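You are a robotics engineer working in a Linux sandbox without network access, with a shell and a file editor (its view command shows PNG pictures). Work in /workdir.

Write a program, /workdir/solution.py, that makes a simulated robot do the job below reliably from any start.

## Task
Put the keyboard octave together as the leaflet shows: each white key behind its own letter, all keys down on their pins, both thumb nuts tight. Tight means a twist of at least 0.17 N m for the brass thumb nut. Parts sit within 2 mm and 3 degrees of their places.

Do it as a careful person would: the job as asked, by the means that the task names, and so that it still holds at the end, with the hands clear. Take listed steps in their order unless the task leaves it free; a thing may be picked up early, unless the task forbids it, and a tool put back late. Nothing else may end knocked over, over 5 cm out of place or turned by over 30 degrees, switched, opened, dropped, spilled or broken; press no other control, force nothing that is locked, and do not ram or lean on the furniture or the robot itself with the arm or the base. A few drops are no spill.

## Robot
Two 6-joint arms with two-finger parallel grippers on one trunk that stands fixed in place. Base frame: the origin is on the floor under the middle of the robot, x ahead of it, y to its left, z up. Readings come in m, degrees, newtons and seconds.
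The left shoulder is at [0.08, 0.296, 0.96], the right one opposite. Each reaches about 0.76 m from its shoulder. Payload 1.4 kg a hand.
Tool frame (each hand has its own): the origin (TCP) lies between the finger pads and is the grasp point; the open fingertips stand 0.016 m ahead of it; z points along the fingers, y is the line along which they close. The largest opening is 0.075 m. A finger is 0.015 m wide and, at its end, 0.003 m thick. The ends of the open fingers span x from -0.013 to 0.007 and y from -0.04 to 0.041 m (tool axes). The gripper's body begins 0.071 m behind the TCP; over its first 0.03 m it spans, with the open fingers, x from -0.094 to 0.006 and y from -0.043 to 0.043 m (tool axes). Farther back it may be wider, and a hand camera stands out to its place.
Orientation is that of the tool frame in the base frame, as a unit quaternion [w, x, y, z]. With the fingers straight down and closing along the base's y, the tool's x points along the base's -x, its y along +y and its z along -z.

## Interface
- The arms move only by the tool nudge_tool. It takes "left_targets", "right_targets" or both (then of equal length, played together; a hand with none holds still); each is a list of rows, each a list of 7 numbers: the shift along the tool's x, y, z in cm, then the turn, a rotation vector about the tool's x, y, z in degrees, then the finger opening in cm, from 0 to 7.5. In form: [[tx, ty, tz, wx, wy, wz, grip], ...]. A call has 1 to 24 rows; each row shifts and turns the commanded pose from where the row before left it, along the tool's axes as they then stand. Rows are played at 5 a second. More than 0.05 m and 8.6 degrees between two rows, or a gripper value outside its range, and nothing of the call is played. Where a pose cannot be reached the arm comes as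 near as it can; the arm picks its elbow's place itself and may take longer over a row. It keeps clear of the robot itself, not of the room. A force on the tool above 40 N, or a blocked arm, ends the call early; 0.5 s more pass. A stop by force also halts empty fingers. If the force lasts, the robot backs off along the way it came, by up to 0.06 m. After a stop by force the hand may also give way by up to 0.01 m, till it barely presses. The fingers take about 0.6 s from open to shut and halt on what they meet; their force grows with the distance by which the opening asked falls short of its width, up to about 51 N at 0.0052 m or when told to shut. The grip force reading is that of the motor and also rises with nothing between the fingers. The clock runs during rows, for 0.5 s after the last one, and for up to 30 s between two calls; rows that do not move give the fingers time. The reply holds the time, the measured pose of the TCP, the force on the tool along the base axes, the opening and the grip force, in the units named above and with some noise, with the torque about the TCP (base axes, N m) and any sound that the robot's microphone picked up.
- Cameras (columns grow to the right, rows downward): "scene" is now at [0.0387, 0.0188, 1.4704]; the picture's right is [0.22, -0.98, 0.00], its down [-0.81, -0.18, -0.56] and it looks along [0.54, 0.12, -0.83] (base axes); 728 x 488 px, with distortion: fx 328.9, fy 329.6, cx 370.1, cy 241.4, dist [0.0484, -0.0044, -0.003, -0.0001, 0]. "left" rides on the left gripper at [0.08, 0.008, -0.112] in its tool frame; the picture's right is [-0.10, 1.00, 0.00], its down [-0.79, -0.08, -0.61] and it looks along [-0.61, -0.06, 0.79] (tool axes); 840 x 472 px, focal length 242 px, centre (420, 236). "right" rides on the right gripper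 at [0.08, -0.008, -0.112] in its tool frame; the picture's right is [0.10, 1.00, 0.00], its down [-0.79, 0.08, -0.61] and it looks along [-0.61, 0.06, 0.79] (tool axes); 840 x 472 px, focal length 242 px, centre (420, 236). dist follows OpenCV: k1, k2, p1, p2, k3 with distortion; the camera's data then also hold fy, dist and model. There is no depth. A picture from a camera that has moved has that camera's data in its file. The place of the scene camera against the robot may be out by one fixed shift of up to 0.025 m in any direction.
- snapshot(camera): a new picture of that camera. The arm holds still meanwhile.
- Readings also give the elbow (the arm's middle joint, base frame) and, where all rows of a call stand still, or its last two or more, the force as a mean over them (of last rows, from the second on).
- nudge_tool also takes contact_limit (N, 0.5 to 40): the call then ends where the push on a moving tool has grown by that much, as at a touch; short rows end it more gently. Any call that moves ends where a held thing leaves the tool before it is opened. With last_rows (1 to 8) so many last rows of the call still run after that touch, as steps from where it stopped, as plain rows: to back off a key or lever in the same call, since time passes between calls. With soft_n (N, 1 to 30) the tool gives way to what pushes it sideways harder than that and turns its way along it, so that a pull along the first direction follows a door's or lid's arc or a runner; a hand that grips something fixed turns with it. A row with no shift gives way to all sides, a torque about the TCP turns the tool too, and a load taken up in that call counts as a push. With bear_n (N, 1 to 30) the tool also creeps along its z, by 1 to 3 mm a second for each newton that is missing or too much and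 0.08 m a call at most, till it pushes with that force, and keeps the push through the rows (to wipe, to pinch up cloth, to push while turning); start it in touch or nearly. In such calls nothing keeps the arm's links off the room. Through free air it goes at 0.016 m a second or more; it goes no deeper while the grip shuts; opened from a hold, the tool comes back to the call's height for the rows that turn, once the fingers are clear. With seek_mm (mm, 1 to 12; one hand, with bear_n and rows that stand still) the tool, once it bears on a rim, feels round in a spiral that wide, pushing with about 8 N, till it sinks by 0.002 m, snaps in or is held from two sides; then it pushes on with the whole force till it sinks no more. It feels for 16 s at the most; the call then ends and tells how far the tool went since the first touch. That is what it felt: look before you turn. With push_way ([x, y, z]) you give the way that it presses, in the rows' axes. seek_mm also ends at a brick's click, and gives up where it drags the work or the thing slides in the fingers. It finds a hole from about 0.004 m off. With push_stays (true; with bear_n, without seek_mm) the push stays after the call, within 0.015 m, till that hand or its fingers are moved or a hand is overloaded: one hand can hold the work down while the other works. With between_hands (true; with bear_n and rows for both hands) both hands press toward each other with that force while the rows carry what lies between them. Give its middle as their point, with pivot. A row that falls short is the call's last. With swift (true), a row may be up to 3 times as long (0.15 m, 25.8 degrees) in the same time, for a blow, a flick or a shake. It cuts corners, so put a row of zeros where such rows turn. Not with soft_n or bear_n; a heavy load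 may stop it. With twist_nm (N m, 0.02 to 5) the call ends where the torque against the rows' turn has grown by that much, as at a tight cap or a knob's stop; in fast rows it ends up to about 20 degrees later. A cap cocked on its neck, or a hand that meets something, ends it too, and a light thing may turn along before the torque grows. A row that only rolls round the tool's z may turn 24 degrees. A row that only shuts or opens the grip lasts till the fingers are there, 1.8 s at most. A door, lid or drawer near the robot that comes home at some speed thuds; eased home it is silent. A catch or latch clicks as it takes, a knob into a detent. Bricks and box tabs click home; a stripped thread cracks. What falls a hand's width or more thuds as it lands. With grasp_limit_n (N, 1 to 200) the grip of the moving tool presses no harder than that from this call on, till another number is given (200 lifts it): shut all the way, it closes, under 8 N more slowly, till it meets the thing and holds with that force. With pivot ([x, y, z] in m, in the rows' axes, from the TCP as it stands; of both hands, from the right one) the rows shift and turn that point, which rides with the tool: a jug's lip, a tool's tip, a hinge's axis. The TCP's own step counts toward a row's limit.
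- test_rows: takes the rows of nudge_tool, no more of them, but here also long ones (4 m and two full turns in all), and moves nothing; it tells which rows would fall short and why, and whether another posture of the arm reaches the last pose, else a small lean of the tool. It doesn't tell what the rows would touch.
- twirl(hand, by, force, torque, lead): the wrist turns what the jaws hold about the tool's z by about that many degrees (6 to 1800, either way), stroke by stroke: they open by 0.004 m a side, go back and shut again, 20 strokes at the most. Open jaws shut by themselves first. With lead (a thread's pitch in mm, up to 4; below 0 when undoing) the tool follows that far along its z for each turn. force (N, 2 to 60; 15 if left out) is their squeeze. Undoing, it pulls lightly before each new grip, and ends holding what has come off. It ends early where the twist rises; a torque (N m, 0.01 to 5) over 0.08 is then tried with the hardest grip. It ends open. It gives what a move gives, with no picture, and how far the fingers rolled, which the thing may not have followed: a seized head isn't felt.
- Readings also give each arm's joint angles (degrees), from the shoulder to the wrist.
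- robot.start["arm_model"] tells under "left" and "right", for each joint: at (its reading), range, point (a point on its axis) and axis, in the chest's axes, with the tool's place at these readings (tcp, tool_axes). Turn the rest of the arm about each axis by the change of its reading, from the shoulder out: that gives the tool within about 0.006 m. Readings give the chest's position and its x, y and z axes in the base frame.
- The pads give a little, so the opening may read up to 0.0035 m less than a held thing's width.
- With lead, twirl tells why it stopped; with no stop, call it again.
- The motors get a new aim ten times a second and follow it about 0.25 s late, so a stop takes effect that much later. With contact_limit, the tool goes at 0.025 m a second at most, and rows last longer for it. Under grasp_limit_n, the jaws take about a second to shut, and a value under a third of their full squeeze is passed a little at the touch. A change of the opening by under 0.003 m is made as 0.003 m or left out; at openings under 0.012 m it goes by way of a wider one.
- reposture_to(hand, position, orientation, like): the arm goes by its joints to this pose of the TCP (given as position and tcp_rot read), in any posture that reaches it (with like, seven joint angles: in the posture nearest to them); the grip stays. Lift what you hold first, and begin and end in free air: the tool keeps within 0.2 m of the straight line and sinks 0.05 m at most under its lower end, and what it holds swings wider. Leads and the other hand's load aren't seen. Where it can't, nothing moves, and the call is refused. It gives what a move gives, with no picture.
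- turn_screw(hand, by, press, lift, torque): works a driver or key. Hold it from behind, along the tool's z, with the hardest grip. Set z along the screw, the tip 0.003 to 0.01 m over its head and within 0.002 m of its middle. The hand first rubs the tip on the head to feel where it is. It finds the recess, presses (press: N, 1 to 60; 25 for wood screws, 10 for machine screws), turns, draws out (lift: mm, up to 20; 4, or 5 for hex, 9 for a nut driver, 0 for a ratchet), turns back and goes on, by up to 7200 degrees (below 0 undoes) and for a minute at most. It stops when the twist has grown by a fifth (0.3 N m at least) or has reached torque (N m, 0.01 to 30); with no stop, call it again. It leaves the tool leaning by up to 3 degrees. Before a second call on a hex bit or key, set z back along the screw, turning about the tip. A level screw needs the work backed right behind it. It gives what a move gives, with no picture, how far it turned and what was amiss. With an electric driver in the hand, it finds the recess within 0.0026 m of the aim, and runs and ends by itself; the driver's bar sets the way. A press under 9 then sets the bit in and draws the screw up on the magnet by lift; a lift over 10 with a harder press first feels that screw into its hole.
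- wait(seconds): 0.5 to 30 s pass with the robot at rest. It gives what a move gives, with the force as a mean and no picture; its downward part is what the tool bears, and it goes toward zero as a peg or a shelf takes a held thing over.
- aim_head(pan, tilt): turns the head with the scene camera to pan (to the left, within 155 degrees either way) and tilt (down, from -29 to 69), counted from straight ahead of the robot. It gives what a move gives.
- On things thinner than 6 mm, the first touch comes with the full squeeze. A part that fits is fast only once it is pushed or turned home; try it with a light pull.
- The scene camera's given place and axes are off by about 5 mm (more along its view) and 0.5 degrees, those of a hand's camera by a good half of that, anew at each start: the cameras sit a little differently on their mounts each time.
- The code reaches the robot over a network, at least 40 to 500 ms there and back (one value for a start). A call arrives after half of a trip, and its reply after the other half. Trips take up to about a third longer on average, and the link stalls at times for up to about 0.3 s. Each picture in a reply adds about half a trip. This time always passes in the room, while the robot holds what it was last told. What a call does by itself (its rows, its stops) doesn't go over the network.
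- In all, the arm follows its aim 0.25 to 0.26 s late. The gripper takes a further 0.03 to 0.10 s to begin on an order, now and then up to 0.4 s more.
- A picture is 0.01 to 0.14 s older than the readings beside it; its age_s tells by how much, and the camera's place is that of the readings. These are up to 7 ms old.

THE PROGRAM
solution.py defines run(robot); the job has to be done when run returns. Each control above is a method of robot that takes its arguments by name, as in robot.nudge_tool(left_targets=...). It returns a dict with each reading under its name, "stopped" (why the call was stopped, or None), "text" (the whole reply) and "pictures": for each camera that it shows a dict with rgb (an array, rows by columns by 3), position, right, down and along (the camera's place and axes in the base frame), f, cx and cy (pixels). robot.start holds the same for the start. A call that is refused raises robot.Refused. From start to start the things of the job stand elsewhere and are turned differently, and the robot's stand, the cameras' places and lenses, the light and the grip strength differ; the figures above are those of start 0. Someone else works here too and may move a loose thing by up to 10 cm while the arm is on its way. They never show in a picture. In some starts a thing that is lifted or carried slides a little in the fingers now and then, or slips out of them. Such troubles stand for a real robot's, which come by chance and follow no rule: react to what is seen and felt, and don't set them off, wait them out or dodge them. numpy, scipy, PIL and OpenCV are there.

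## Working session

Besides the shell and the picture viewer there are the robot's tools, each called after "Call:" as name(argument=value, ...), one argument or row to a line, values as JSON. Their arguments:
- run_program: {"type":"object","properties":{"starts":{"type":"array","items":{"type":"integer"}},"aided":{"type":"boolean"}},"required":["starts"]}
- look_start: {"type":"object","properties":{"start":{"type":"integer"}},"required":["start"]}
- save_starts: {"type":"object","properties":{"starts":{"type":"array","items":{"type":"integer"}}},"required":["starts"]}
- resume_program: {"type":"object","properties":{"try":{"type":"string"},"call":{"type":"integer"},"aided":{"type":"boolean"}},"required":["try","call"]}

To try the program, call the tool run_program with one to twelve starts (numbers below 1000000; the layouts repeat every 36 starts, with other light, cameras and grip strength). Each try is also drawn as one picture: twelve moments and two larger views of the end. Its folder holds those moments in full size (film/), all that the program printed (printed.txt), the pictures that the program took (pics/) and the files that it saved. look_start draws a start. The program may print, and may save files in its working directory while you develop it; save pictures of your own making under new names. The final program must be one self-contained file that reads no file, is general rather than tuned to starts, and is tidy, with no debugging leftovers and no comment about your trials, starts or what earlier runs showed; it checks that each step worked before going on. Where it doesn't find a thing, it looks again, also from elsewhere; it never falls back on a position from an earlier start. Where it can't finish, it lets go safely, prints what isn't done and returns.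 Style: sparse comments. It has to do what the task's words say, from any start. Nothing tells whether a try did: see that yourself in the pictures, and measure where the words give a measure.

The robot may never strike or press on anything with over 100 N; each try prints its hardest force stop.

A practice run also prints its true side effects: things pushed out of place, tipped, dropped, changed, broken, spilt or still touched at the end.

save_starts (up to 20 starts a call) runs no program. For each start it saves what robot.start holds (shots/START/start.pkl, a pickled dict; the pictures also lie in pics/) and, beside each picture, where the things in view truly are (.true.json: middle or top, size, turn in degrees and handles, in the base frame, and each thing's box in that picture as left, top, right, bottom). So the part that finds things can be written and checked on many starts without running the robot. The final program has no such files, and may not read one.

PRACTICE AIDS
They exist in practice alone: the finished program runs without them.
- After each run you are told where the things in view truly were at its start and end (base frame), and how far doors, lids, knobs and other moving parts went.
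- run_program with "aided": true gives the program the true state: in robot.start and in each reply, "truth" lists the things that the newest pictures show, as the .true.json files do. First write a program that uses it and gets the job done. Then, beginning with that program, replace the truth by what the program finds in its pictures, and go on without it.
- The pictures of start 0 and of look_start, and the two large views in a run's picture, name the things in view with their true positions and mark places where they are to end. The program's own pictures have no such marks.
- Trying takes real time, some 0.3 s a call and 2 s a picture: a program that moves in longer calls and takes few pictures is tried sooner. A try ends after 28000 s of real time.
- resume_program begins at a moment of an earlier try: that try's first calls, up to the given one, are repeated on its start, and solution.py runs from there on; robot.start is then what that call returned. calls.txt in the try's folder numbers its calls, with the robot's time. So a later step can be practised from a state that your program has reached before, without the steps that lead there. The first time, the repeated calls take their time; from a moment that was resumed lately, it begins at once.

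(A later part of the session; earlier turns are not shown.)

```bash
cd /workdir && cat src/g_plan.py src/h_map.py
```

```text
# ---------------------------------------------------------------- planning

class Part(Node):
    def __init__(self, kind, local, parent=None):
        super().__init__(local, SHAPES[kind], parent)
        self.kind, self.merit = kind, 0.0

    @property
    def middle(self):
        return apply(self.world, middle_of(self.kind))


def middle_of(kind):
    corners = np.vstack(SHAPES[kind].corners)
    return (corners.min(0) + corners.max(0)) / 2 * [1, 1, 0]


def alike(kind):
    """The turns that leave a part of this kind as it was."""
    return np.array(LIKENESS.get(kind, [EYE]))


def body_points(kind):
    """Points on the underside of a part."""
    low, high = (np.array([f(c, axis=0) for c in SHAPES[kind].corners]) for f in (np.min, np.max))
    return np.array([(x, y, 0.0) for a, b in zip(low, high) if a[2] < 5
                     for x in np.linspace(a[0], b[0], int((b[0] - a[0]) / 11) + 2)
                     for y in np.linspace(a[1], b[1], int((b[1] - a[1]) / 15) + 2)])


def hull_points(kind):
    """Points on all sides of a part."""
    return np.vstack([body_points(kind), np.vstack(SHAPES[kind].corners)])


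def hand_points(arm, opening):
    """Points on the fingers, and a little outside the gripper's body and the camera."""
    finger = [(6, 17), (6, 9), (6, 0), (6, -12), (6, -27), (7, -45), (-7.7, 13), (-15, 5), (-23, -4), (-34, -16), (-48, -32)]
    points = [(x, side * (opening / 2 + y), z) for x, z in finger for side in (1, -1)
              for y in (0, np.interp(z, [-42, -11.5, 17], [20, 7.7, 3]))]
    wide = 47 + opening / 4
    points += [(x, y, -54 + min(x + 50, 0) / 4) for x in np.linspace(-98, 15, 7) for y in np.linspace(-wide, wide, 7)]
    housing = [(x + 9 * (1 if arm.name == "right" else -1), y, z) for x in (-23, -8, 8, 23) for y in (-23, 0, 23) for z in (-26, 3)]
    return np.vstack([points, apply(arm.mount, housing)])


def finger_pose(x, y, z, yaw, tilt):
    """The tool's pose that has the lowest corner of the fingers at this place."""
    return shift(x, y, z) @ grip_axes(yaw, tilt) @ shift(-6, 0, -17)


class Grasp:
    """A hold of a part: along is where the finger ends lie on it, and tip how high."""

    def __init__(self, along, tip, tilt, width, yaw=0, aside=0.0, final=False, cost=0.0):
        self.pose = finger_pose(along, aside, tip, yaw, tilt)
        self.tip, self.tilt, self.width, self.final = tip, tilt, width, final
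        self.cost = cost + ((tilt - 20) / 30) ** 2


def grasps_of(kind):
    out = []
    for tilt in (5, 12, 20, 28, 36, 42, 47, 51):
        if kind in LETTERS:
            i = LETTERS.index(kind)
            tip = 10.0 if kind == "F" else 4.0
            out += [Grasp(x + tilt / 4, tip, tilt, TAILS[i], final=tilt < 45, cost=cost) for x, cost in ((-30, 0), (-46, 0.5))]
            out += [Grasp(x, 4, tilt, TAILS[i], yaw, cost=0.3) for x, yaw in ((-62, 0), (-45, 180), (-10, 180), (16, 180))]
            out += [Grasp(-113, 4, tilt, 22.5, 0, head_y(i), cost=0.3), Grasp(-95, 4, tilt, 22.5, 180, head_y(i), cost=0.3)]
        elif kind == "black":
            out += [Grasp(x, 17.5, tilt, 10.2, final=tilt < 45, cost=cost) for x, cost in ((-22, 0), (-38, 0.5))]
            out += [Grasp(x, 17.5, tilt, 10.2, yaw, cost=0.3) for x, yaw in ((-64, 0), (-18, 180), (-45, 180))]
        elif kind == "cheek":
            out += [Grasp(x, 13, tilt, 26.8, final=tilt < 45, cost=cost) for x, cost in ((-38, 0), (-56, 0.4))]
            out += [Grasp(x, 9, tilt, 26.8, cost=cost) for x, cost in ((-75, 0.2), (-100, 0.5), (-122, 1.0))]
        elif kind == "rail":
            out += [Grasp(x, 4, tilt, 17.8, final=tilt < 40, cost=cost) for x, cost in ((-55, 0), (-30, 0.3), (-78, 0.4), (0, 0.8))]
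        else:
            out.append(Grasp(tilt / 8 - 6, 3, tilt, 23.7, final=tilt < 50))
    return out


class Relief:
    """How high things stand on the table, on a grid."""
    CORNER, CELL, SIZE = np.array([100.0, -760.0]), 2.0, (450, 720)

    def __init__(self, things, clutter):
        self.heights = clutter.astype(np.float32)
        for thing in things:
            self.add(thing)
        self.grow()

    @classmethod
    def cells(cls, points):
        return (points[..., :2] - cls.CORNER) / cls.CELL

    @classmethod
    def patch(cls, points):
        mask = np.zeros(cls.SIZE, np.uint8)
        return cv2.fillConvexPoly(mask, cv2.convexHull(np.round(cls.cells(points)[:, ::-1]).astype(np.int32)), 1) > 0

    def add(self, thing):
        solids = list(thing.shape.corners)
        if thing.kind == "leaflet":
            solids = [np.array([(x, y, (a + 12) * 1.73) for x in (a - 6, 240) for y in (-218, 218)]) for a in range(0, 150, 12)]
        if thing.kind == "frame":
            solids += [np.array([(x + dx, y, z) for dx in (-3, 3) for y in (-80, 80)])
                       for x, z in ((PIN_X, PIN_TOP), (1.7, GUIDE_TOP), (-46.4, GUIDE_TOP))]
            solids += [np.array([(STUD_X + dx, y + dy, STUD_TOP) for dx in (-6, 6) for dy in (-6, 6)]) for y in (STUD_Y, -STUD_Y)]
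        for corners in solids:
            corners = apply(thing.world, corners)
            self.heights = np.maximum(self.heights, self.patch(corners) * np.float32(corners[:, 2].max() - TABLE))

    def grow(self):
        self.grown = [cv2.dilate(self.heights, cv2.getStructuringElement(cv2.MORPH_ELLIPSE, (n, n))) for n in (3, 9, 17)]

    @classmethod
    def sample(cls, layer, poses, points):
        """The layer's values under these points at each pose, and the points' heights."""
        world = points.astype(np.float32) @ poses[:, :3, :3].transpose(0, 2, 1).astype(np.float32) + poses[:, None, :3, 3]
        cells = np.clip(np.round(cls.cells(world)).astype(int), 0, np.array(cls.SIZE) - 1)
        return layer[cells[..., 0], cells[..., 1]], world[..., 2] - TABLE

    def room(self, poses, points, margin=0):
        """The least height of the points above what stands under them, at each pose."""
        under, height = self.sample(self.grown[margin], poses, points)
        return (height - under).min(1)


def widen(mask, mm):
    size = 2 * int(mm / Relief.CELL) + 1
    return cv2.dilate(mask.astype(np.uint8), cv2.getStructuringElement(cv2.MORPH_ELLIPSE, (size, size))) > 0


def strain(arm, tools, opening, relief=None):
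    """What it costs to bring the tool to each pose from above. It is infinite where that can't be done."""
    slack = np.minimum(arm.slack(tools), arm.slack(shift(z=40) @ tools))
    cost = np.where(slack > 7, 10 / np.maximum(slack, 1), np.inf)
    able = np.nonzero(slack > 7)[0]
    if relief is not None and len(able):
        points = hand_points(arm, opening)
        cost[able] += np.where(relief.room(tools[able], points) > 0, relief.room(tools[able], points, 1) <= 0, np.inf)
    return cost


class Planner:
    """Finds holds and resting places that lead a part of one kind to its seat."""

    def __init__(self, arms, kind, relief, ground, parking=False):
        self.kind, self.relief, self.ground, self.parking = kind, relief, ground, parking
        self.holds = [(arm, grasp) for arm in arms for grasp in grasps_of(kind)]

    def table(self, poses, relief):
        """Costs of each hold at each pose, and the likeness of the pose that it suits best. The seat has no relief."""
        options = poses[:, None] @ alike(self.kind)
        costs = np.full((len(self.holds),) + options.shape[:2], np.inf)
        for cost, (arm, grasp) in zip(costs, self.holds):
            if grasp.final or relief:
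                cost[:] = grasp.cost + strain(arm, options.reshape(-1, 4, 4) @ grasp.pose, grasp.width + 10, relief).reshape(cost.shape)
        return costs.min(2), options[np.arange(len(poses)), costs.argmin(2)]

    def spots(self):
        """Free resting places and their costs."""
        yaws = [0] if self.kind == "nut" else range(0, 360 // len(alike(self.kind)), 15)
        cells = np.argwhere(self.ground[::8, ::8] & (self.relief.grown[1][::8, ::8] == 0)) * 8 * Relief.CELL + Relief.CORNER
        poses = np.concatenate([np.tile(shift(z=TABLE) @ turn(z=yaw) @ shift(*-middle_of(self.kind)), (len(cells), 1, 1))
                                for yaw in yaws])
        poses[:, :2, 3] += np.tile(cells, (len(yaws), 1))
        points = body_points(self.kind)
        poses = poses[Relief.sample(self.ground, poses, points)[0].all(1) & (self.relief.room(poses, points, 1) > -1)]
        costs = 0.7 * (self.relief.room(poses, points, 2) < -1)
        keep = np.random.default_rng(0).permutation(len(poses))[:2500 // len(alike(self.kind))]
        return poses[keep], costs[keep]

    def routes(self, seat, stops):
        """For each hold the cost of the rest of the way, and where it sets the part down (None is the seat)."""
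        cost = self.table(seat[None], None)[0][:, 0]
        ends = [None] * len(cost)
        if stops:
            poses, extra = self.spots()
            table, turned = self.table(poses, self.relief)
            for _ in range(stops if len(poses) else 0):
                onward = table + (table + cost[:, None]).min(0) + extra + 4
                for i, spot in enumerate(onward.argmin(1)):
                    if onward[i, spot] < cost[i] or self.parking:
                        cost[i], ends[i] = onward[i, spot], turned[i, spot]
        return cost, ends

    def carry(self, start, seat, relief=None):
        """The first leg from start: cost, arm, grasp, the pose to take the part for and where to set it down."""
        first, turned = (t[:, 0] for t in self.table(start[None], relief or self.relief))
        best = (np.inf,)
        for stops in ((2,) if self.parking else (0, 2)) if np.isfinite(first).any() else ():
            if best[0] > 7:
                cost, ends = self.routes(seat, stops)
                cost = cost + first + np.array([np.inf if self.parking and end is None else 0 for end in ends])
                i = cost.argmin()
                best = (cost[i], *self.holds[i], turned[i], ends[i])
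        return best if np.isfinite(best[0]) else None

    def drag(self, start):
        """A way to draw a part nearer with a fingertip on its top: the arm and the tool's first and last pose."""
        corners = np.vstack(SHAPES[self.kind].corners)
        low, high = corners.min(0), corners.max(0)
        top = 16.0 if self.kind in LETTERS else high[2]
        ends = {"nut": [(0, 0)], "black": [(-68, 0), (-12, 0)]}.get(self.kind, [(low[0] + 15, 0), (high[0] - 15, 0)])
        middle, points, options = middle_of(self.kind), body_points(self.kind), []
        for arm in {arm for arm, _ in self.holds}:
            for x, y in ends:
                spot = np.array([x, middle[1] if x < middle[0] else y, top])
                first = apply(start, spot)
                radial = np.degrees(np.arctan2(*(first - arm.chain.points[0])[1::-1]))
                for way in radial + np.arange(-60, 61, 15):
                    poses = trail(start, spot, middle, -turn(z=way)[:3, 0] * 10, 15)
                    hits = np.cumsum(self.relief.room(poses, points) < -1)
                    for n in (5, 9, 14):
                        for tilt in (30, 40, 48, 54):
                            tools = np.array([finger_pose(*apply(p, spot), radial, tilt) for p in poses[:n + 1:n // 4]]
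                                             + [finger_pose(*apply(poses[n], spot), radial, tilt)])
                            cost = strain(arm, tools, 0, self.relief).max() + tilt / 30 + n / 15 + hits[n] / 2
                            if np.isfinite(cost) and Relief.sample(self.ground, poses[n:n + 1], points)[0].mean() > 0.7:
                                options.append((cost, poses[n], arm, tools[0], tools[-1]))
        if not options:
            return None
        after = self.table(np.array([option[1] for option in options]), self.relief)[0].min(0)
        return options[np.argmin(np.minimum(after, 9) + [option[0] for option in options])][2:]


def trail(start, spot, middle, step, count):
    """The poses of a part that is drawn along by one spot, and swings in behind it."""
    poses = [start]
    for _ in range(count):
        point = apply(poses[-1], spot)
        lever = (point - apply(poses[-1], middle)) * [1.6, 1.6, 0]
        swing = np.degrees(np.cross(lever, step)[2] / (lever @ lever + 400))
        poses.append(shift(*point + step) @ turn(z=swing) @ shift(*-point) @ poses[-1])
    return np.array(poses)


def seats():
    """Name, kind and pose on the frame of each part, in the leaflet's order."""
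    out = [(f"key {k}", k, shift(PIN_X, y, FELT)) for k, y in zip(LETTERS, WHITE_Y)]
    out += [(f"black key {k} sharp", "black", shift(PIN_X, y, FELT)) for k, y in zip("CDFGA", BLACK_Y)]
    sides = (("left", STUD_Y), ("right", -STUD_Y))
    out += [(f"{side} cheek block", "cheek", shift(STUD_X, y, BOARD)) for side, y in sides]
    out += [("stop rail", "rail", shift(STUD_X, 0, CHEEK_TOP) @ turn(z=90))]
    return out + [(f"{side} thumb nut", "nut", shift(STUD_X, y, RAIL_TOP)) for side, y in sides]


# ---------------------------------------------------------------- searching the whole table

WHITE = (0.92, -0.35, -0.23)
TINTS = {"black": (-0.29, -0.28, -0.26), "cheek": (0.01, 0.10, 0.03), "rail": (0.32, -0.08, 0.09),
         "nut": (0.17, -0.12, 0.45), "frame": (-0.18, 0.42, -0.34)}
TINT_NOISE = np.array([0.16, 0.04, 0.05])
HUES = dict(zip(LETTERS, (-4, 32, 75, 148, 200, 250, 290)))
PLAY = np.r_[0.3, 0.25, 0.15, np.radians([0.3, 0.1, 0.2])]
ON_TABLE = np.r_[6, 6, 0.01, 1e-4, 1e-4, np.radians(6)]


def stencil(kind):
    """A filter that adds up a thing's own colour and takes off the same colour round it, with its height."""
    solids, height = SHAPES[kind].corners, np.vstack(SHAPES[kind].corners)[:, 2].max() * 0.7
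    if kind == "frame":
        solids, height = solids[1:4], FELT
    elif kind == "leaflet":
        solids, height = [plane(0, 24, -212, 212, 0, 4)], 0
    elif kind in LETTERS:
        solids = [np.minimum(corners, (-8, 99, 99)) for corners in solids]
    middle = middle_of(kind) * (kind != "leaflet")
    half = int(np.linalg.norm((np.vstack(solids) - middle)[:, :2], axis=1).max() / Relief.CELL) + 8
    inside = np.zeros((2 * half + 1,) * 2, np.uint8)
    for corners in solids:
        cells = (corners - middle)[:, 1::-1] / Relief.CELL + half
        cv2.fillConvexPoly(inside, cv2.convexHull(np.round(cells * 16).astype(np.int32)), 1, shift=4)
    gap = cv2.distanceTransform(1 - inside, cv2.DIST_L2, 3)
    outside = (gap > 1.5) & (gap < 5.5)
    if kind == "leaflet":
        outside[half + 12:] = False
    return (inside / inside.sum() - outside / outside.sum()).astype(np.float32), middle, height


class Chart:
    """A picture laid flat on the table."""
    GRID = np.dstack([np.moveaxis(np.indices(Relief.SIZE), 0, -1) * Relief.CELL + Relief.CORNER, np.full(Relief.SIZE, TABLE)])

    def __init__(self, view, screens=()):
        self.view, self.screens = view, list(screens)
        self.tints = view.tints(plane(300, 700, -400, 400, TABLE, 10), screens).astype(np.float32)
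        coarse = self.GRID[::3, ::3]
        shown = view.shows(coarse.reshape(-1, 3), screens).reshape(coarse.shape[:2])
        self.shown = np.repeat(np.repeat(shown, 3, 0), 3, 1)

    def flat(self, height=0.0):
        uv = self.view.pixels(self.GRID + height * UP).astype(np.float32)
        return cv2.remap(self.tints, uv, None, cv2.INTER_LINEAR) * self.shown[..., None]

    def candidates(self, kind, count, odds):
        """The places where the colours suit a thing of this kind best, as (value, pose)."""
        kernel, middle, height = stencil(kind)
        tints, own = self.flat(height) / TINT_NOISE, TINTS.get(kind, WHITE) / TINT_NOISE
        share = tints @ own / (own @ own)
        aside = np.linalg.norm(tints - share[..., None] * own, axis=2) / (2 + 0.3 * np.linalg.norm(own))
        likeness = (np.clip(share, 0, 1) * np.exp(-0.5 * aside ** 2)).astype(np.float32)
        yaws = {"nut": [0], "frame": range(-48, 49, 3), "leaflet": range(-24, 25, 2)}.get(
            kind, range(0, 360 // len(alike(kind)), 5))
        best, turns, half = np.zeros(Relief.SIZE, np.float32), np.zeros(Relief.SIZE), len(kernel) // 2
        for yaw in yaws:
            turned = cv2.warpAffine(kernel, cv2.getRotationMatrix2D((half, half), yaw, 1), kernel.shape)
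            value = cv2.filter2D(likeness, -1, turned) * odds
            turns[value > best], best = yaw, np.maximum(best, value)
        out = []
        while len(out) < count and best.max() > 0.12:
            cell = np.unravel_index(best.argmax(), best.shape)
            out.append((best[cell], pose(self.GRID[cell]) @ turn(z=turns[cell]) @ shift(*-middle)))
            near = np.vstack(SHAPES[kind].corners) * [1, 0.3, 1]
            best[widen(Relief.patch(apply(out[-1][1], near)), 12)] = 0
        return out

    def detect(self, kinds, count, odds, known):
        """Up to count things that have one of these shapes and stand clear of the known ones, the surest first."""
        found, out = [], []
        options = [(value, kind, place) for kind in kinds for value, place in self.candidates(kind, count + 3, odds)]
        for value, kind, place in sorted(options, key=lambda option: -option[0]):
            if len(kinds) == 1 or not any(overlap(Part(kind, place), other) for other in found):
                for part in [Part(kind, place)] + [Part(kind, place @ reversal(kind))] * (kind == "black"):
                    part.sigma = ON_TABLE
                    find(self.view, part, known, self.screens, [(6, 1), (3, 1), (0, 0), (0, 0), (0, 0), (3, 1.5)], 1)
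                    part.merit, part.sigma = value * part.score ** 2 * min(1.0, part.seen / 8), None
                    found.append(part)
        for part in sorted(found, key=lambda item: -item.merit):
            if len(out) < count and part.merit > 0.08 and not any(overlap(part, other) for other in out + known):
                out.append(part)
        return out

    def front_edge(self, frame):
        """Where the table ends before the frame, along the frame's x."""
        xs = np.arange(-110.0, -420.0, -1.0)
        points = apply(frame.world, [[(x, y, 0) for y in range(-330, 331, 6)] for x in xs])
        colours = np.log(np.maximum(self.view.colours(self.view.pixels(points)), 0) + 6)
        steps = np.percentile(np.linalg.norm(colours[6:] - colours[:-6], axis=2), 35, axis=1)
        first = np.argmax(steps > 0.16)
        return xs[3 + first + steps[first:first + 5].argmax()]

    def clutter(self, explained):
        """Where something else than the bare table shows."""
        tints = cv2.GaussianBlur(self.flat(), (0, 0), 1.5)
        odd = (np.linalg.norm(tints[..., 1:], axis=2) > 0.25) | (tints[..., 0] > 0.45)
        return widen(cv2.morphologyEx((odd & ~explained).astype(np.uint8), cv2.MORPH_OPEN, np.ones((4, 4))), 12)


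def footprint(thing, margin=0):
    return widen(Relief.patch(apply(thing.world, np.vstack(thing.shape.corners))), margin)


def overlap(a, b):
    """Whether much of a lies on b's ground."""
    if b.kind == "leaflet" or np.linalg.norm(a.middle - b.middle) > 260:
        return False
    return Relief.sample(footprint(b), a.world[None], body_points(a.kind) * [1, 0.5, 1])[0].mean() > 0.4


def reversal(kind):
    return shift(*2 * middle_of(kind)) @ turn(z=180)


def hue_misses(view, key, letters):
    """By how many degrees the hue of a white key's dot differs from the hue of each letter."""
    y = head_y(LETTERS.index(key.kind))
    spots = (plane(-4, 4, -4, 4, 16, 2) + (DOT_X, y, 0), plane(-92, -82, -4, 4, 16, 2) + (0, y, 0))
    dot, white = (np.log(np.maximum(view.colours(view.pixels(apply(key.world, s))).mean(0), 0) + 6) for s in spots)
    red, green, blue = dot - white
    return np.abs(wrap(np.degrees(np.arctan2(green - blue, red - green)) - np.array([HUES[k] for k in letters])))


def name_keys(view, keys, letters):
    """Gives the white keys those of these letters that suit their dots best."""
    misses = np.array([hue_misses(view, key, letters) for key in keys]).reshape(-1, len(letters))
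    pairs = zip(*linear_sum_assignment(np.minimum(misses, 70) ** 2))
    return [Part(letters[j], keys[i].local) for i, j in pairs if misses[i, j] < 60]


class Bench:
    """What is known of the things on the table."""

    def __init__(self):
        self.frame = self.leaflet = self.table = self.ground = self.clutter = None
        self.todo, self.loose, self.doubts, self.head_fix = seats(), [], [], EYE
        self.fitted = []

    def things(self, without=None):
        return [thing for thing in self.loose + [self.frame, self.leaflet] if thing not in (without, None)]

    def relief(self, without=None, extra=()):
        return Relief(self.things(without) + list(extra), self.clutter)

    def missing(self):
        kinds = [kind for _, kind, _ in self.todo]
        for part in self.loose:
            kinds.remove(part.kind)
        return kinds

    def mount(self):
        """Counts the next part of the leaflet as fitted."""
        _, kind, seat = self.todo.pop(0)
        self.frame.shape.join(SHAPES[kind], seat)
        self.fitted.append((kind, seat))

    def bodies(self):
        """The bare frame and the fitted parts, each free within its play."""
        return [Node(self.frame.world, SHAPES["frame"])] + [
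            Node(self.frame.world @ seat, SHAPES[kind], sigma=PLAY) for kind, seat in self.fitted]

    def find_frame(self, chart):
        if not self.fitted:
            found = chart.detect(["frame"], 1, 1.0, [])
            if found:
                self.frame, self.frame.shape = found[0], frame_shape()
            return bool(found)
        last, self.frame.sigma = self.frame.local, ON_TABLE
        for reach, step, angle in ((4, 2, 0), (108, 4, 30)):
            self.frame.local = last
            find(chart.view, self.frame, [], chart.screens, [(reach, step)] * 2 + [(0, 0)] * 3 + [(angle, 3)])
            if self.frame.score > 0.6:
                break
        else:
            self.frame.local = last
        self.frame.sigma = None
        return self.frame.score > 0.6

    def level(self, view, things):
        """Finds the height and the lean of the scene camera from things of known size."""
        given = inv(self.head_fix) @ view.camera.world
        head = Node(pose(given[:3, 3]), sigma=np.r_[0.01, 0.01, 20, np.radians([0.5, 0.5, 0.001])])
        head.local = self.head_fix @ head.prior
        view.camera = Node(inv(head.prior) @ given, parent=head)
        for thing in things:
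            thing.prior, thing.sigma = thing.local, ON_TABLE * [5, 5, 1, 1, 1, 1]
        fit([(view, things, [])], (3, 2, 2, 1.5))
        for thing in things:
            thing.sigma = None
        self.head_fix, view.camera = head.local @ inv(head.prior), Node(view.camera.world)

    def find_table(self, chart):
        """The table as far as its front edge and the leaflet show it."""
        local = apply(inv(self.frame.world), Chart.GRID)
        self.table = local[..., 0] > chart.front_edge(self.frame)
        for value, place in chart.candidates("leaflet", 1, (local[..., 0] > 90) & (np.abs(local[..., 1]) < 400)):
            if value > 0.3:
                self.leaflet = Part("leaflet", place)
                self.table &= chart.view.clear(Chart.GRID.reshape(-1, 3), [self.leaflet]).reshape(Relief.SIZE)

    def find_parts(self, chart):
        """Adds what the chart shows of the missing parts."""
        away = np.linalg.norm(Chart.GRID - self.frame.world[:3, 3], axis=2)
        odds = np.exp(-(away / 700) ** 4) * self.table * ~footprint(self.frame)
        for place in self.doubts:
            odds *= np.where(np.linalg.norm(Chart.GRID - place, axis=2) < 20, 0.5, 1)
        missing = self.missing()
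        letters = [kind for kind in missing if kind in LETTERS]
        if letters:
            self.loose += name_keys(chart.view, chart.detect("CDE", len(letters), odds, self.things()), letters)
        for kind in ("black", "rail", "cheek", "nut"):
            if kind in missing:
                self.loose += chart.detect([kind], missing.count(kind), odds, self.things())

    def find_ground(self, chart):
        """Where other things stand, and where a part may be set down."""
        corners = np.vstack([apply(t.world, np.vstack(t.shape.corners)) for t in self.things(self.leaflet)])
        explained = widen(Relief.patch(corners), 24)
        ground = Relief.patch(np.vstack([corners, corners - 150 * self.frame.world[:3, 0]]))
        self.ground = ground & ~widen(~self.table, 4)
        self.clutter = (chart.clutter(explained | widen(~self.table, 10)) & ~self.ground) * 60.0
```

```bash
cd /workdir && cat src/j_job.py
```

```text
# ---------------------------------------------------------------- the job

TIP = np.array([6.0, 0.0, 17.0])
PARKED = np.array([-78.0, 6.0, 92.0, 70.0, 90.0, 0.0])
OUTLOOKS = [(-30, 0, 150, 0, 15, 75), (-50, 40, 130, -25, 25, 30), (-60, -40, 130, 25, 5, 75), (-20, 20, 125, -10, 35, 14),
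            (-70, 0, 170, 40, 10, 50), (-50, 0, 130, -40, 10, 75)]
IN_HAND = np.r_[2.0, 0.5, 2.0, np.radians([0.5, 2.0, 0.5])]
DETOURS = [(0, 0), (0, 0), (-0.9, 0), (0.9, 0), (0, 0.8), (0, -0.8), (-1.8, 0), (1.8, 0), (-1, 1), (1, -1), (-1, -1), (1, 1)]


class Mislaid(Trouble):
    """A thing is not where it was thought to be."""


def fitting(kind):
    """The part's first hole, a point at its other end, the heights at which these meet something,
    and the height at which the fingers let go."""
    if kind == "cheek":
        return (0, 0, 0), (DOWEL_X - STUD_X, 0, 0), STUD_TOP - BOARD, 20.0, 8.0
    if kind == "rail":
        return (-STUD_Y, 0, 0), (STUD_Y, 0, 0), STUD_TOP - CHEEK_TOP, STUD_TOP - CHEEK_TOP, 3.0
    if kind == "nut":
        return (0, 0, 0), (0, 0, 0), STUD_TOP - RAIL_TOP, 0.0, 0.0
    return (0, 0, 0), (-75 if kind == "black" else -120, 0, 0), PIN_TOP - FELT, 16.0, 6.8 if kind == "F" else 0.5


class Hand(Arm):
    """An arm at work on the bench."""

    def __init__(self, robot, name, bench):
        super().__init__(robot, name)
        self.bench, self.parked, self.frame_fix = bench, False, EYE
        self.target = self.held = self.grasp = self.origin = None

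    def points(self):
        out = hand_points(self, max(self.opening, self.grip))
        return out if self.held is None else np.vstack([out, apply(self.held.local, hull_points(self.held.kind))])

    def travel(self, goal):
        """Goes to a pose or to joint readings, raised by the shoulder as far as it takes to clear everything."""
        end = goal if goal.ndim == 1 else self.joints(goal, 1.0)
        if end is None:
            raise Trouble(f"the {self.name} arm can't reach its goal")
        relief, points, lift = self.bench.relief(), self.points(), np.zeros(6)
        way = np.linspace(self.q, end, 30)
        while lift[1] > -24 and relief.room(np.array([self.model(q + lift) for q in way]), points, 2).min() < 10:
            lift[1] -= 1.5
        self.parked = False
        self.swing(*([way[0] + lift, end + lift, end] if lift.any() else [end]))
        self.check_hold()

    def park(self):
        if not self.parked:
            self.swing(self.q - [0, np.clip((980 - self.pose[2, 3]) / 8, 0, 22), 0, 0, 0, 0], PARKED)
            self.parked = True

    def widest(self, goal, openings):
        """The first of these openings at which the hand has room at a pose."""
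        relief = self.bench.relief(self.target)
        return next((o for o in openings if relief.room(goal[None], hand_points(self, o + 3))[0] > 0), openings[-1])

    def calibrate(self):
        """Learns the errors of the arm and its camera from pictures of the fingers and the bare frame."""
        frame, shots, sights, agreeing = self.bench.frame, [], [], 0
        centre = frame.world[:3, 3]
        bearing = np.degrees(np.arctan2(*(centre - self.chain.points[0])[1::-1]))
        for x, y, z, yaw, tilt, opening in OUTLOOKS:
            goals = (shift(*centre) @ turn(z=0.6 * bearing) @ shift(x - back, y, z) @ grip_axes(yaw, tilt) for back in range(0, 300, 20))
            end = next((q for q in map(self.joints, goals) if q is not None), None)
            if end is not None:
                self.grip, self.parked = opening, False
                self.swing(end)
                shots.append((*self.look((20, 4)), self.q, self.opening))
        if len(shots) < 4:
            raise Trouble("the frame is out of reach")
        fit_mount(self, [(shot[0], shot[4]) for shot in shots])
        for view, tool, hand, q, _ in shots:
            tool.local = tool.prior = self.model(q)
            find_hand(view, tool, frame, [hand], (17, 3.2) if len(sights) < 2 else (5, 1.2))
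            fit([(view, [frame], [hand])], (2, 1.5, 1.5))
            if frame.score > 0.7:
                sights.append((q, tool))
                agreeing = fit_arm(self, sights)
        self.park()
        if agreeing < 4:
            raise Mislaid(f"the {self.name} camera doesn't make out the frame")

    def locate(self, part, reach):
        """Looks at a part on the table and ties the arm's model to it."""
        view, tool, hand = self.look()
        tool.sigma, expected, others, found = None, part.middle, self.bench.things(part), []
        spans = [(reach, 1.25)] * 2 + [(0, 0)] * 3 + [(0.6 * reach * (part.kind != "nut"), 1.2)]
        for flip in [EYE] + [reversal(part.kind)] * (part.kind == "black" and reach > 5):
            seen = Part(part.kind, part.local @ flip)
            seen.sigma = np.r_[8, 8, 0.3 * reach + 1, np.radians([0.4, 0.4, 8])]
            find(view, seen, [], [hand] + [o for o in others if o is self.bench.frame], spans)
            found.append(seen)
        seen = max(found, key=lambda item: item.score)
        if seen.score < 0.6 or seen.seen < 12:
            self.bench.doubts.append(expected)
            raise Mislaid(f"the {describe(part.kind)} is not where it was")
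        error = expected - seen.middle
        self.fix, part.local = shift(*error) @ self.fix, shift(*error) @ seen.local
        if part.kind in LETTERS and view.shows(apply(seen.world, [(DOT_X, 0, 17)]), [hand])[0]:
            if LETTERS[hue_misses(view, seen, LETTERS).argmin()] != part.kind:
                raise Mislaid(f"the {describe(part.kind)} has another key's dot")
        return seen is found[0]

    def pick(self, part, grasp):
        """Takes a part from the table. It is False if the part turns out to lie the other way round."""
        goal, self.fix, self.target = part.world @ grasp.pose, EYE, part
        self.grip = self.widest(shift(z=35) @ goal, [60, 45, grasp.width + 12])
        self.travel(shift(z=40) @ goal)
        if not self.locate(part, 15):
            return False
        self.grip = self.widest(part.world @ grasp.pose, grasp.width + np.array([20, 15, 10]))
        self.move(shift(z=max(16, 32 - grasp.tip)) @ part.world @ grasp.pose, pace=15)
        self.locate(part, 4)
        goal = part.world @ grasp.pose
        self.move(shift(z=12) @ goal, goal, pace=8)
        self.settle(goal, TIP, (2, 1.5, 0.9, 1.5, 1.5, 1.5), tries=6)
        self.squeeze(0)
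        x, _, z = (inv(self.pose @ inv(grasp.pose)) @ part.world)[:3, 3]
        self.bench.loose.remove(part)
        self.held, self.grasp = Part(part.kind, inv(grasp.pose) @ shift(x, 0, z)), grasp
        self.origin = part.world, self.fix
        self.check_hold()
        self.move(shift(z=30) @ self.pose, pace=12)
        self.held.merit = 1.0
        self.find_held(*self.look())
        return True

    def check_hold(self):
        if self.held is not None and abs(self.opening + 1 - self.grasp.width) > 3:
            kind, self.held = self.held.kind, None
            raise Mislaid(f"the {describe(kind)} is not between the fingers")

    def find_held(self, view, tool, hand):
        """Finds how the part lies in the fingers, and searches if it has slid."""
        self.check_hold()
        held, sigma, found, screens = self.held, tool.sigma, [], [hand, self.bench.frame]
        held.parent, held.sigma, tool.sigma = tool, IN_HAND, None
        x, _, z, _, pitch, _ = twist(self.grasp.pose @ held.local)
        start = inv(self.grasp.pose) @ untwist(np.array([x, 0, z, 0, pitch, 0]))
        for reach, handicap in ((0, 0), (6, 0.035), (22, 0.08)):
            held.local = held.prior = start
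            if reach:
                find(view, held, [], screens, [(reach, 1.25), (0, 0), (0.6 * reach, 1.5), (0, 0), (reach, 2), (0, 0)])
            else:
                fit([(view, [held], screens)], (3, 2, 1.5))
            found.append((held.score - handicap, held.local, held.prior))
            if reach and max(found, key=lambda item: item[0])[0] > 0.85 * held.merit:
                break
        held.score, held.local, held.prior = max(found, key=lambda item: item[0])
        held.merit, tool.sigma = max(held.score, 0.9 * held.merit), sigma
        if held.score < 0.45:
            raise Trouble(f"the {describe(held.kind)} can't be made out in the fingers")

    def let_go(self):
        self.relax()
        self.squeeze(self.grasp.width + 5)
        self.held = None
        self.move(shift(z=36) @ self.pose, pace=10)

    def set_down(self, place):
        kind = self.held.kind
        self.travel(shift(z=35) @ place @ inv(self.held.local))
        self.find_held(*self.look())
        local = self.held.local
        self.move(shift(z=12) @ place @ inv(local), pace=10)
        self.settle(shift(z=12) @ place @ inv(local), apply(local, middle_of(kind)), (2, 2, 3, 1, 1, 1), tries=5)
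        self.move(shift(z=-4) @ place @ inv(local), pace=5, learn=False)
        lying = self.pose @ local
        self.bench.loose.append(Part(kind, shift(*lying[:2, 3], TABLE) @ turn(z=heading(lying))))
        self.let_go()

    def put_back(self):
        """Takes the held part straight up, and lays it where it came from."""
        self.check_hold()
        self.move(shift(z=np.clip(TABLE + 85 - (self.pose @ self.held.local)[2, 3], 1, 70)) @ self.pose, pace=8)
        place, self.fix = self.origin
        self.set_down(place)

    def drag(self, part, first, last):
        """Draws a part nearer with the shut fingers on its top."""
        self.grip, self.fix, self.target = 50, EYE, part
        spot = apply(inv(part.world) @ first, TIP)
        self.travel(shift(z=30) @ first)
        self.locate(part, 15)
        first = shift(*apply(part.world, spot) - apply(first, TIP)) @ first
        self.squeeze(0)
        self.move(shift(z=6) @ first, pace=10)
        self.settle(shift(z=6) @ first, TIP, (2, 2, 2, 3, 3, 3), tries=5)
        self.move(shift(z=-8) @ first, pace=6, learn=False)
        self.follow([self.joints(shift(z=-8) @ between(first, last, s), 0.0) for s in paces(first, last, 10, True)], learn=False)
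        self.move(shift(z=35) @ self.pose, pace=12)

    def sight(self, wide=False, screens=()):
        """Looks at the frame and what is held, and ties the arm's model to the frame."""
        view, tool, hand = self.look((4.0, 0.8) if wide else (2.0, 0.4))
        frame, guess, found = self.bench.frame, tool.local, []
        screens = [hand, *screens] + ([] if self.held is None else [Node(self.held.local, self.held.shape, tool, margin=1.0)])
        for reach in (0, 7.5, 15)[wide:]:
            seen = Node(frame.world, frame.shape, sigma=np.r_[3, 3, 3, np.radians([0.5, 0.5, 1])])
            tool.local, tool.sigma, sigma = guess, None, tool.sigma
            if reach:
                find(view, seen, [], screens, [(reach, 1.25), (reach, 1.25), (4, 2), (0, 0), (0, 0), (reach / 6, 1.2)])
            tool.local = tool.prior = frame.world @ inv(seen.world) @ guess
            tool.sigma, bodies = sigma, self.bench.bodies()
            fit([(view, bodies, screens)], (4, 2.5, 1.5, 1.5))
            found.append((np.average([b.score for b in bodies], weights=[b.seen + 0.01 for b in bodies]), tool.local))
            if found[-1][0] > (0.78 if reach else 0.87):
                break
        frame.score, tool.local = max(found, key=lambda item: item[0])
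        if frame.score < 0.6:
            raise Mislaid("the frame is not where it was")
        self.frame_fix = self.fix = tool.local @ inv(self.pose) @ self.fix
        if self.held is not None:
            self.find_held(view, tool, hand)
        return view, hand

    def align(self, place, point, scale, glide=False, rounds=5):
        """Brings a point of the held part to where it is when the part has this pose."""
        for _ in range(rounds):
            goal, at = place @ inv(self.held.local), apply(self.held.local, point)
            if np.abs(self.miss(goal, at, scale, glide)[0]).max() < 1.3:
                return
            if np.abs(self.miss(goal, at, (3, 3, 4, 2.5, 2.5, 2.5))[0]).max() > 1:
                self.move(goal, pace=6, learn=False)
            self.settle(goal, at, scale, glide, 2 * rounds)
            self.sight()

    def spot(self, point, seat):
        """How far a point of the held part is from its place."""
        return apply(inv(seat) @ self.pose @ self.held.local, point) - point

    def thread(self, seat):
        """Gets the held part's first hole over its pin."""
        kind = self.held.kind
        hole, _, meets, _, _ = fitting(kind)
        lean = about(hole, turn(y=-2.2 * (kind == "rail")))
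        self.fix = self.frame_fix
        self.travel(seat @ shift(z=meets + 14) @ lean @ inv(self.held.local))
        self.sight(wide=True)
        for x, y in DETOURS:
            arc, touch = self.arc(apply(self.held.local, hole)), seat @ shift(x, y, meets) @ lean
            self.align(shift(*arc * 3 / arc[2]) @ touch, hole, (0.5, 0.42, 1.2, 1.2, 1.2, 0.7), True)
            self.dip(apply(self.held.local, hole), seat[2, 3] + meets - 3)
            if self.spot(hole, seat)[2] < meets - 0.8:
                self.lower(shift(z=-5) @ touch @ inv(self.held.local), apply(self.held.local, hole), 1.5, 6)
            self.sight()
            if self.spot(hole, seat)[2] < meets - 3:
                return
            self.move(shift(z=4.5) @ touch @ inv(self.held.local), pace=5, learn=False)
            self.sight()
        raise Trouble(f"the {describe(kind)} doesn't go onto its pin")

    def seat(self, seat):
        """Turns the threaded part about its pin till it is in line, and lowers it."""
        kind = self.held.kind
        hole, end, _, meets, rest = fitting(kind)
        length = end[0] - hole[0]
        lean = shift(z=-7.5) @ about(hole, turn(y=-2.2)) if kind == "rail" else EYE
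        for side in (0, 0, 0.7, -0.7, 1.4, -1.4):
            x, y, _ = np.clip(self.spot(hole, seat), -1.2, 1.2)
            lined = seat @ shift(x, y) @ about(hole, turn(z=np.degrees((side - y) / length)))
            self.align(lined @ shift(z=meets + 2.5) @ lean, hole, (1.6, 1.0, 1.5, 1.3, 1.0, np.degrees(0.5 / abs(length))), rounds=3)
            self.lower(lined @ shift(z=rest) @ inv(self.held.local), apply(self.held.local, hole))
            self.sight()
            if max(self.spot(hole, seat)[2], self.spot(end, seat)[2]) < max(rest + 3, 7.5):
                return
        raise Trouble(f"the {describe(kind)} doesn't go down")

    def inspect(self, kind, seat):
        """The pose of a fitted part against its seat."""
        part = Part(kind, seat)
        part.sigma = np.r_[1, 1, 4, np.radians([1, 3, 1])]
        view, hand = self.sight(screens=[Node(seat, part.shape, margin=3.0)])
        find(view, part, [self.bench.frame], [hand], [(0, 0), (0, 0), (10, 1), (0, 0), (5, 1), (0, 0)])
        if part.score < 0.5:
            raise Mislaid(f"the {describe(kind)} is not on its seat")
        return inv(seat) @ part.world

    def press(self, place, tilt):
        """Pushes down on a spot with the shut fingers."""
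        goal = place @ finger_pose(0, 0, 0, 0, tilt)
        self.squeeze(0)
        self.move(shift(z=16) @ goal, pace=12)
        self.settle(shift(z=16) @ goal, TIP, (2, 1, 2, 3, 3, 3), tries=6)
        self.move(shift(z=-16) @ goal, pace=5, learn=False)
        self.move(shift(z=36) @ goal, pace=12)

    def insert(self, seat):
        kind, grasp = self.held.kind, self.grasp
        hole, end = fitting(kind)[:2]
        self.thread(seat)
        self.seat(seat)
        self.let_go()
        for attempt in range(4):
            self.squeeze(60)
            lying = self.inspect(kind, seat)
            heights = apply(lying, [hole, end])[:, 2]
            if heights.max() < 1.2 + 0.7 * attempt:
                return
            spot = np.add(hole, np.subtract(end, hole) * (0.3 if heights[0] > heights[1] else 0.6))
            self.press(seat @ shift(*spot[:2], np.vstack(SHAPES[kind].corners)[:, 2].max()), grasp.tilt)
        raise Trouble(f"the {describe(kind)} stays up")

    def pull_frame(self, goal):
        """Slides the bare frame to a pose, holding it by two of its front pins."""
        frame, self.fix = self.bench.frame, self.frame_fix
        grasp = pinch(self, [frame.world, goal])[1]
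        self.grip = 62
        self.travel(shift(z=45) @ frame.world @ grasp.pose)
        self.sight(wide=True)
        self.move(shift(z=14) @ frame.world @ grasp.pose, pace=10)
        self.sight()
        self.move(frame.world @ grasp.pose, pace=6)
        self.settle(frame.world @ grasp.pose, TIP, (1.5, 1.5, 0.8, 2, 2, 1.5))
        self.squeeze(0)
        if abs(self.opening + 1 - grasp.width) < 3:
            self.haul(goal @ inv(frame.world) @ self.pose)
        self.squeeze(62)
        self.move(shift(z=45) @ self.pose, pace=12)


def pinch(arm, places):
    """The cost and the grasp with which an arm holds the frame best at all these places."""
    grasps = [Grasp(-48.5, FELT + 1.8, tilt, 50.6) for tilt in range(8, 50, 4)]
    return min(((strain(arm, np.array(places) @ g.pose, g.width).max() + g.cost, g) for g in grasps), key=lambda item: item[0])


def describe(kind):
    return {"black": "black key", "cheek": "cheek block", "rail": "stop rail", "nut": "thumb nut"}.get(kind, f"key {kind}")


class Job:
    def __init__(self, robot):
        self.robot, self.bench = robot, Bench()
        self.hands = [Hand(robot, name, self.bench) for name in ("left", "right")]

    def only(self, hand):
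        for other in self.hands:
            if other is not hand:
                other.park()
        return hand

    def scene(self):
        picture = self.robot.snapshot(camera="scene")["pictures"]["scene"]
        return View(picture, Node(self.bench.head_fix @ camera_pose(picture)))

    def survey(self):
        """Finds the frame and the parts anew."""
        bench, (pan, tilt) = self.bench, self.robot.start["head pan, tilt"]
        self.only(None)
        bench.loose = []
        for aside in (0, 15, -15):
            if aside:
                self.robot.aim_head(pan=pan + aside, tilt=tilt)
            chart = Chart(self.scene())
            if not bench.find_frame(chart):
                continue
            first = bench.table is None
            if first:
                bench.level(chart.view, [bench.frame])
                bench.find_table(chart)
            bench.find_parts(chart)
            if first:
                bench.level(chart.view, bench.things(bench.leaflet))
                bench.find_table(chart)
                bench.find_ground(chart)
            if not bench.missing():
                break
        if aside:
            self.robot.aim_head(pan=pan, tilt=tilt)
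        if bench.table is None:
            raise Trouble("the frame is not to be seen")

    def calibrate(self, hand):
        before = self.bench.frame.world
        self.only(hand).calibrate()
        if not self.bench.find_frame(Chart(self.scene())) or np.linalg.norm((self.bench.frame.world - before)[:3, 3]) > 4:
            raise Mislaid("the frame has been moved")
        return True

    def carry(self, part, leg, seat):
        """Does one leg of a part's way. It is True once the part is fitted."""
        _, hand, grasp, part.local, place = leg
        if not self.only(hand).pick(part, grasp):
            return False
        if place is not None:
            hand.set_down(place)
            return False
        options = seat @ alike(part.kind)
        seat = options[strain(hand, options @ grasp.pose, grasp.width).argmin()]
        if part.kind == "nut":
            hand.screw(seat)
        else:
            hand.insert(seat)
        self.bench.mount()
        return True

    def fit_next(self):
        bench = self.bench
        _, kind, seat = bench.todo[0]
        seat, legs = bench.frame.world @ seat, []
        parts = sorted((part for part in bench.loose if part.kind == kind), key=lambda part: part.middle[0])
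        if not parts:
            raise Mislaid(f"no {describe(kind)} is to be seen")
        planners = [Planner(self.hands, kind, bench.relief(part), bench.ground) for part in parts]
        for part, planner in zip(parts, planners):
            leg = planner.carry(part.world, seat)
            legs += [(part, leg)] if leg else []
            if leg and leg[0] < 4:
                break
        if legs:
            return self.carry(*min(legs, key=lambda item: item[1][0]), seat)
        for part, planner in zip(parts, planners):
            way = planner.drag(part.world)
            if way:
                self.only(way[0]).drag(part, *way[1:])
                self.survey()
                return False
        raise Trouble(f"the {describe(kind)} is out of reach")

    def fetch_frame(self):
        """Clears a lane and draws the frame within easy reach of both arms."""
        bench, options = self.bench, []
        here = bench.frame.world
        for x in np.r_[np.arange(450.0, here[0, 3] - 15, 6.0), here[0, 3]]:
            goal = Part("frame", shift(x - here[0, 3]) @ here)
            lane = widen(Relief.patch(np.vstack([apply(t, goal.shape.corners[0]) for t in (here, goal.world)])), 6)
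            blockers = [p for p in bench.loose if x < here[0, 3] and Relief.sample(lane, p.world[None], hull_points(p.kind))[0].any()]
            if x == here[0, 3] or bench.table[footprint(goal)].all():
                options.append((((x - 440) / 25) ** 2 + 2 * len(blockers), goal, lane, blockers))
        for _, goal, lane, blockers in sorted(options, key=lambda option: option[0]):
            for part in sorted(blockers, key=lambda item: item.kind != "rail")[:1]:
                seat = next(seat for _, kind, seat in bench.todo if kind == part.kind)
                planner = Planner(self.hands, part.kind, bench.relief(part, [goal]), bench.ground & ~widen(lane, 6), True)
                leg = planner.carry(part.world, goal.world @ seat, bench.relief(part))
                if leg:
                    return self.carry(part, leg, None)
            if not blockers:
                if goal.world[0, 3] == here[0, 3]:
                    return True
                self.only(min(self.hands, key=lambda hand: pinch(hand, [here, goal.world])[0])).pull_frame(goal.world)
                self.survey()
                return bench.frame.world[0, 3] < goal.world[0, 3] + 12

    def recover(self):
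        for hand in self.hands:
            if hand.held is not None:
                hand.put_back()
            elif not hand.parked:
                hand.squeeze(max(hand.grip, hand.opening + 6))
                hand.move(shift(z=40) @ hand.pose, pace=12)
        self.survey()

    def persist(self, step, *arguments):
        """Repeats a step till it is done, and looks round again after each trouble."""
        troubles = 0
        for _ in range(16):
            try:
                if step(*arguments):
                    return
            except Trouble as trouble:
                troubles += 1
                if troubles > 5:
                    raise
                print(f"Looking again: {trouble}.")
                self.recover()
        raise Trouble("a step doesn't come to an end")

    def prepare(self):
        self.survey()
        for hand in self.hands:
            self.persist(self.calibrate, hand)
        self.persist(self.fetch_frame)

    def assemble(self):
        while self.bench.todo:
            self.persist(self.fit_next)
        self.only(None)
```

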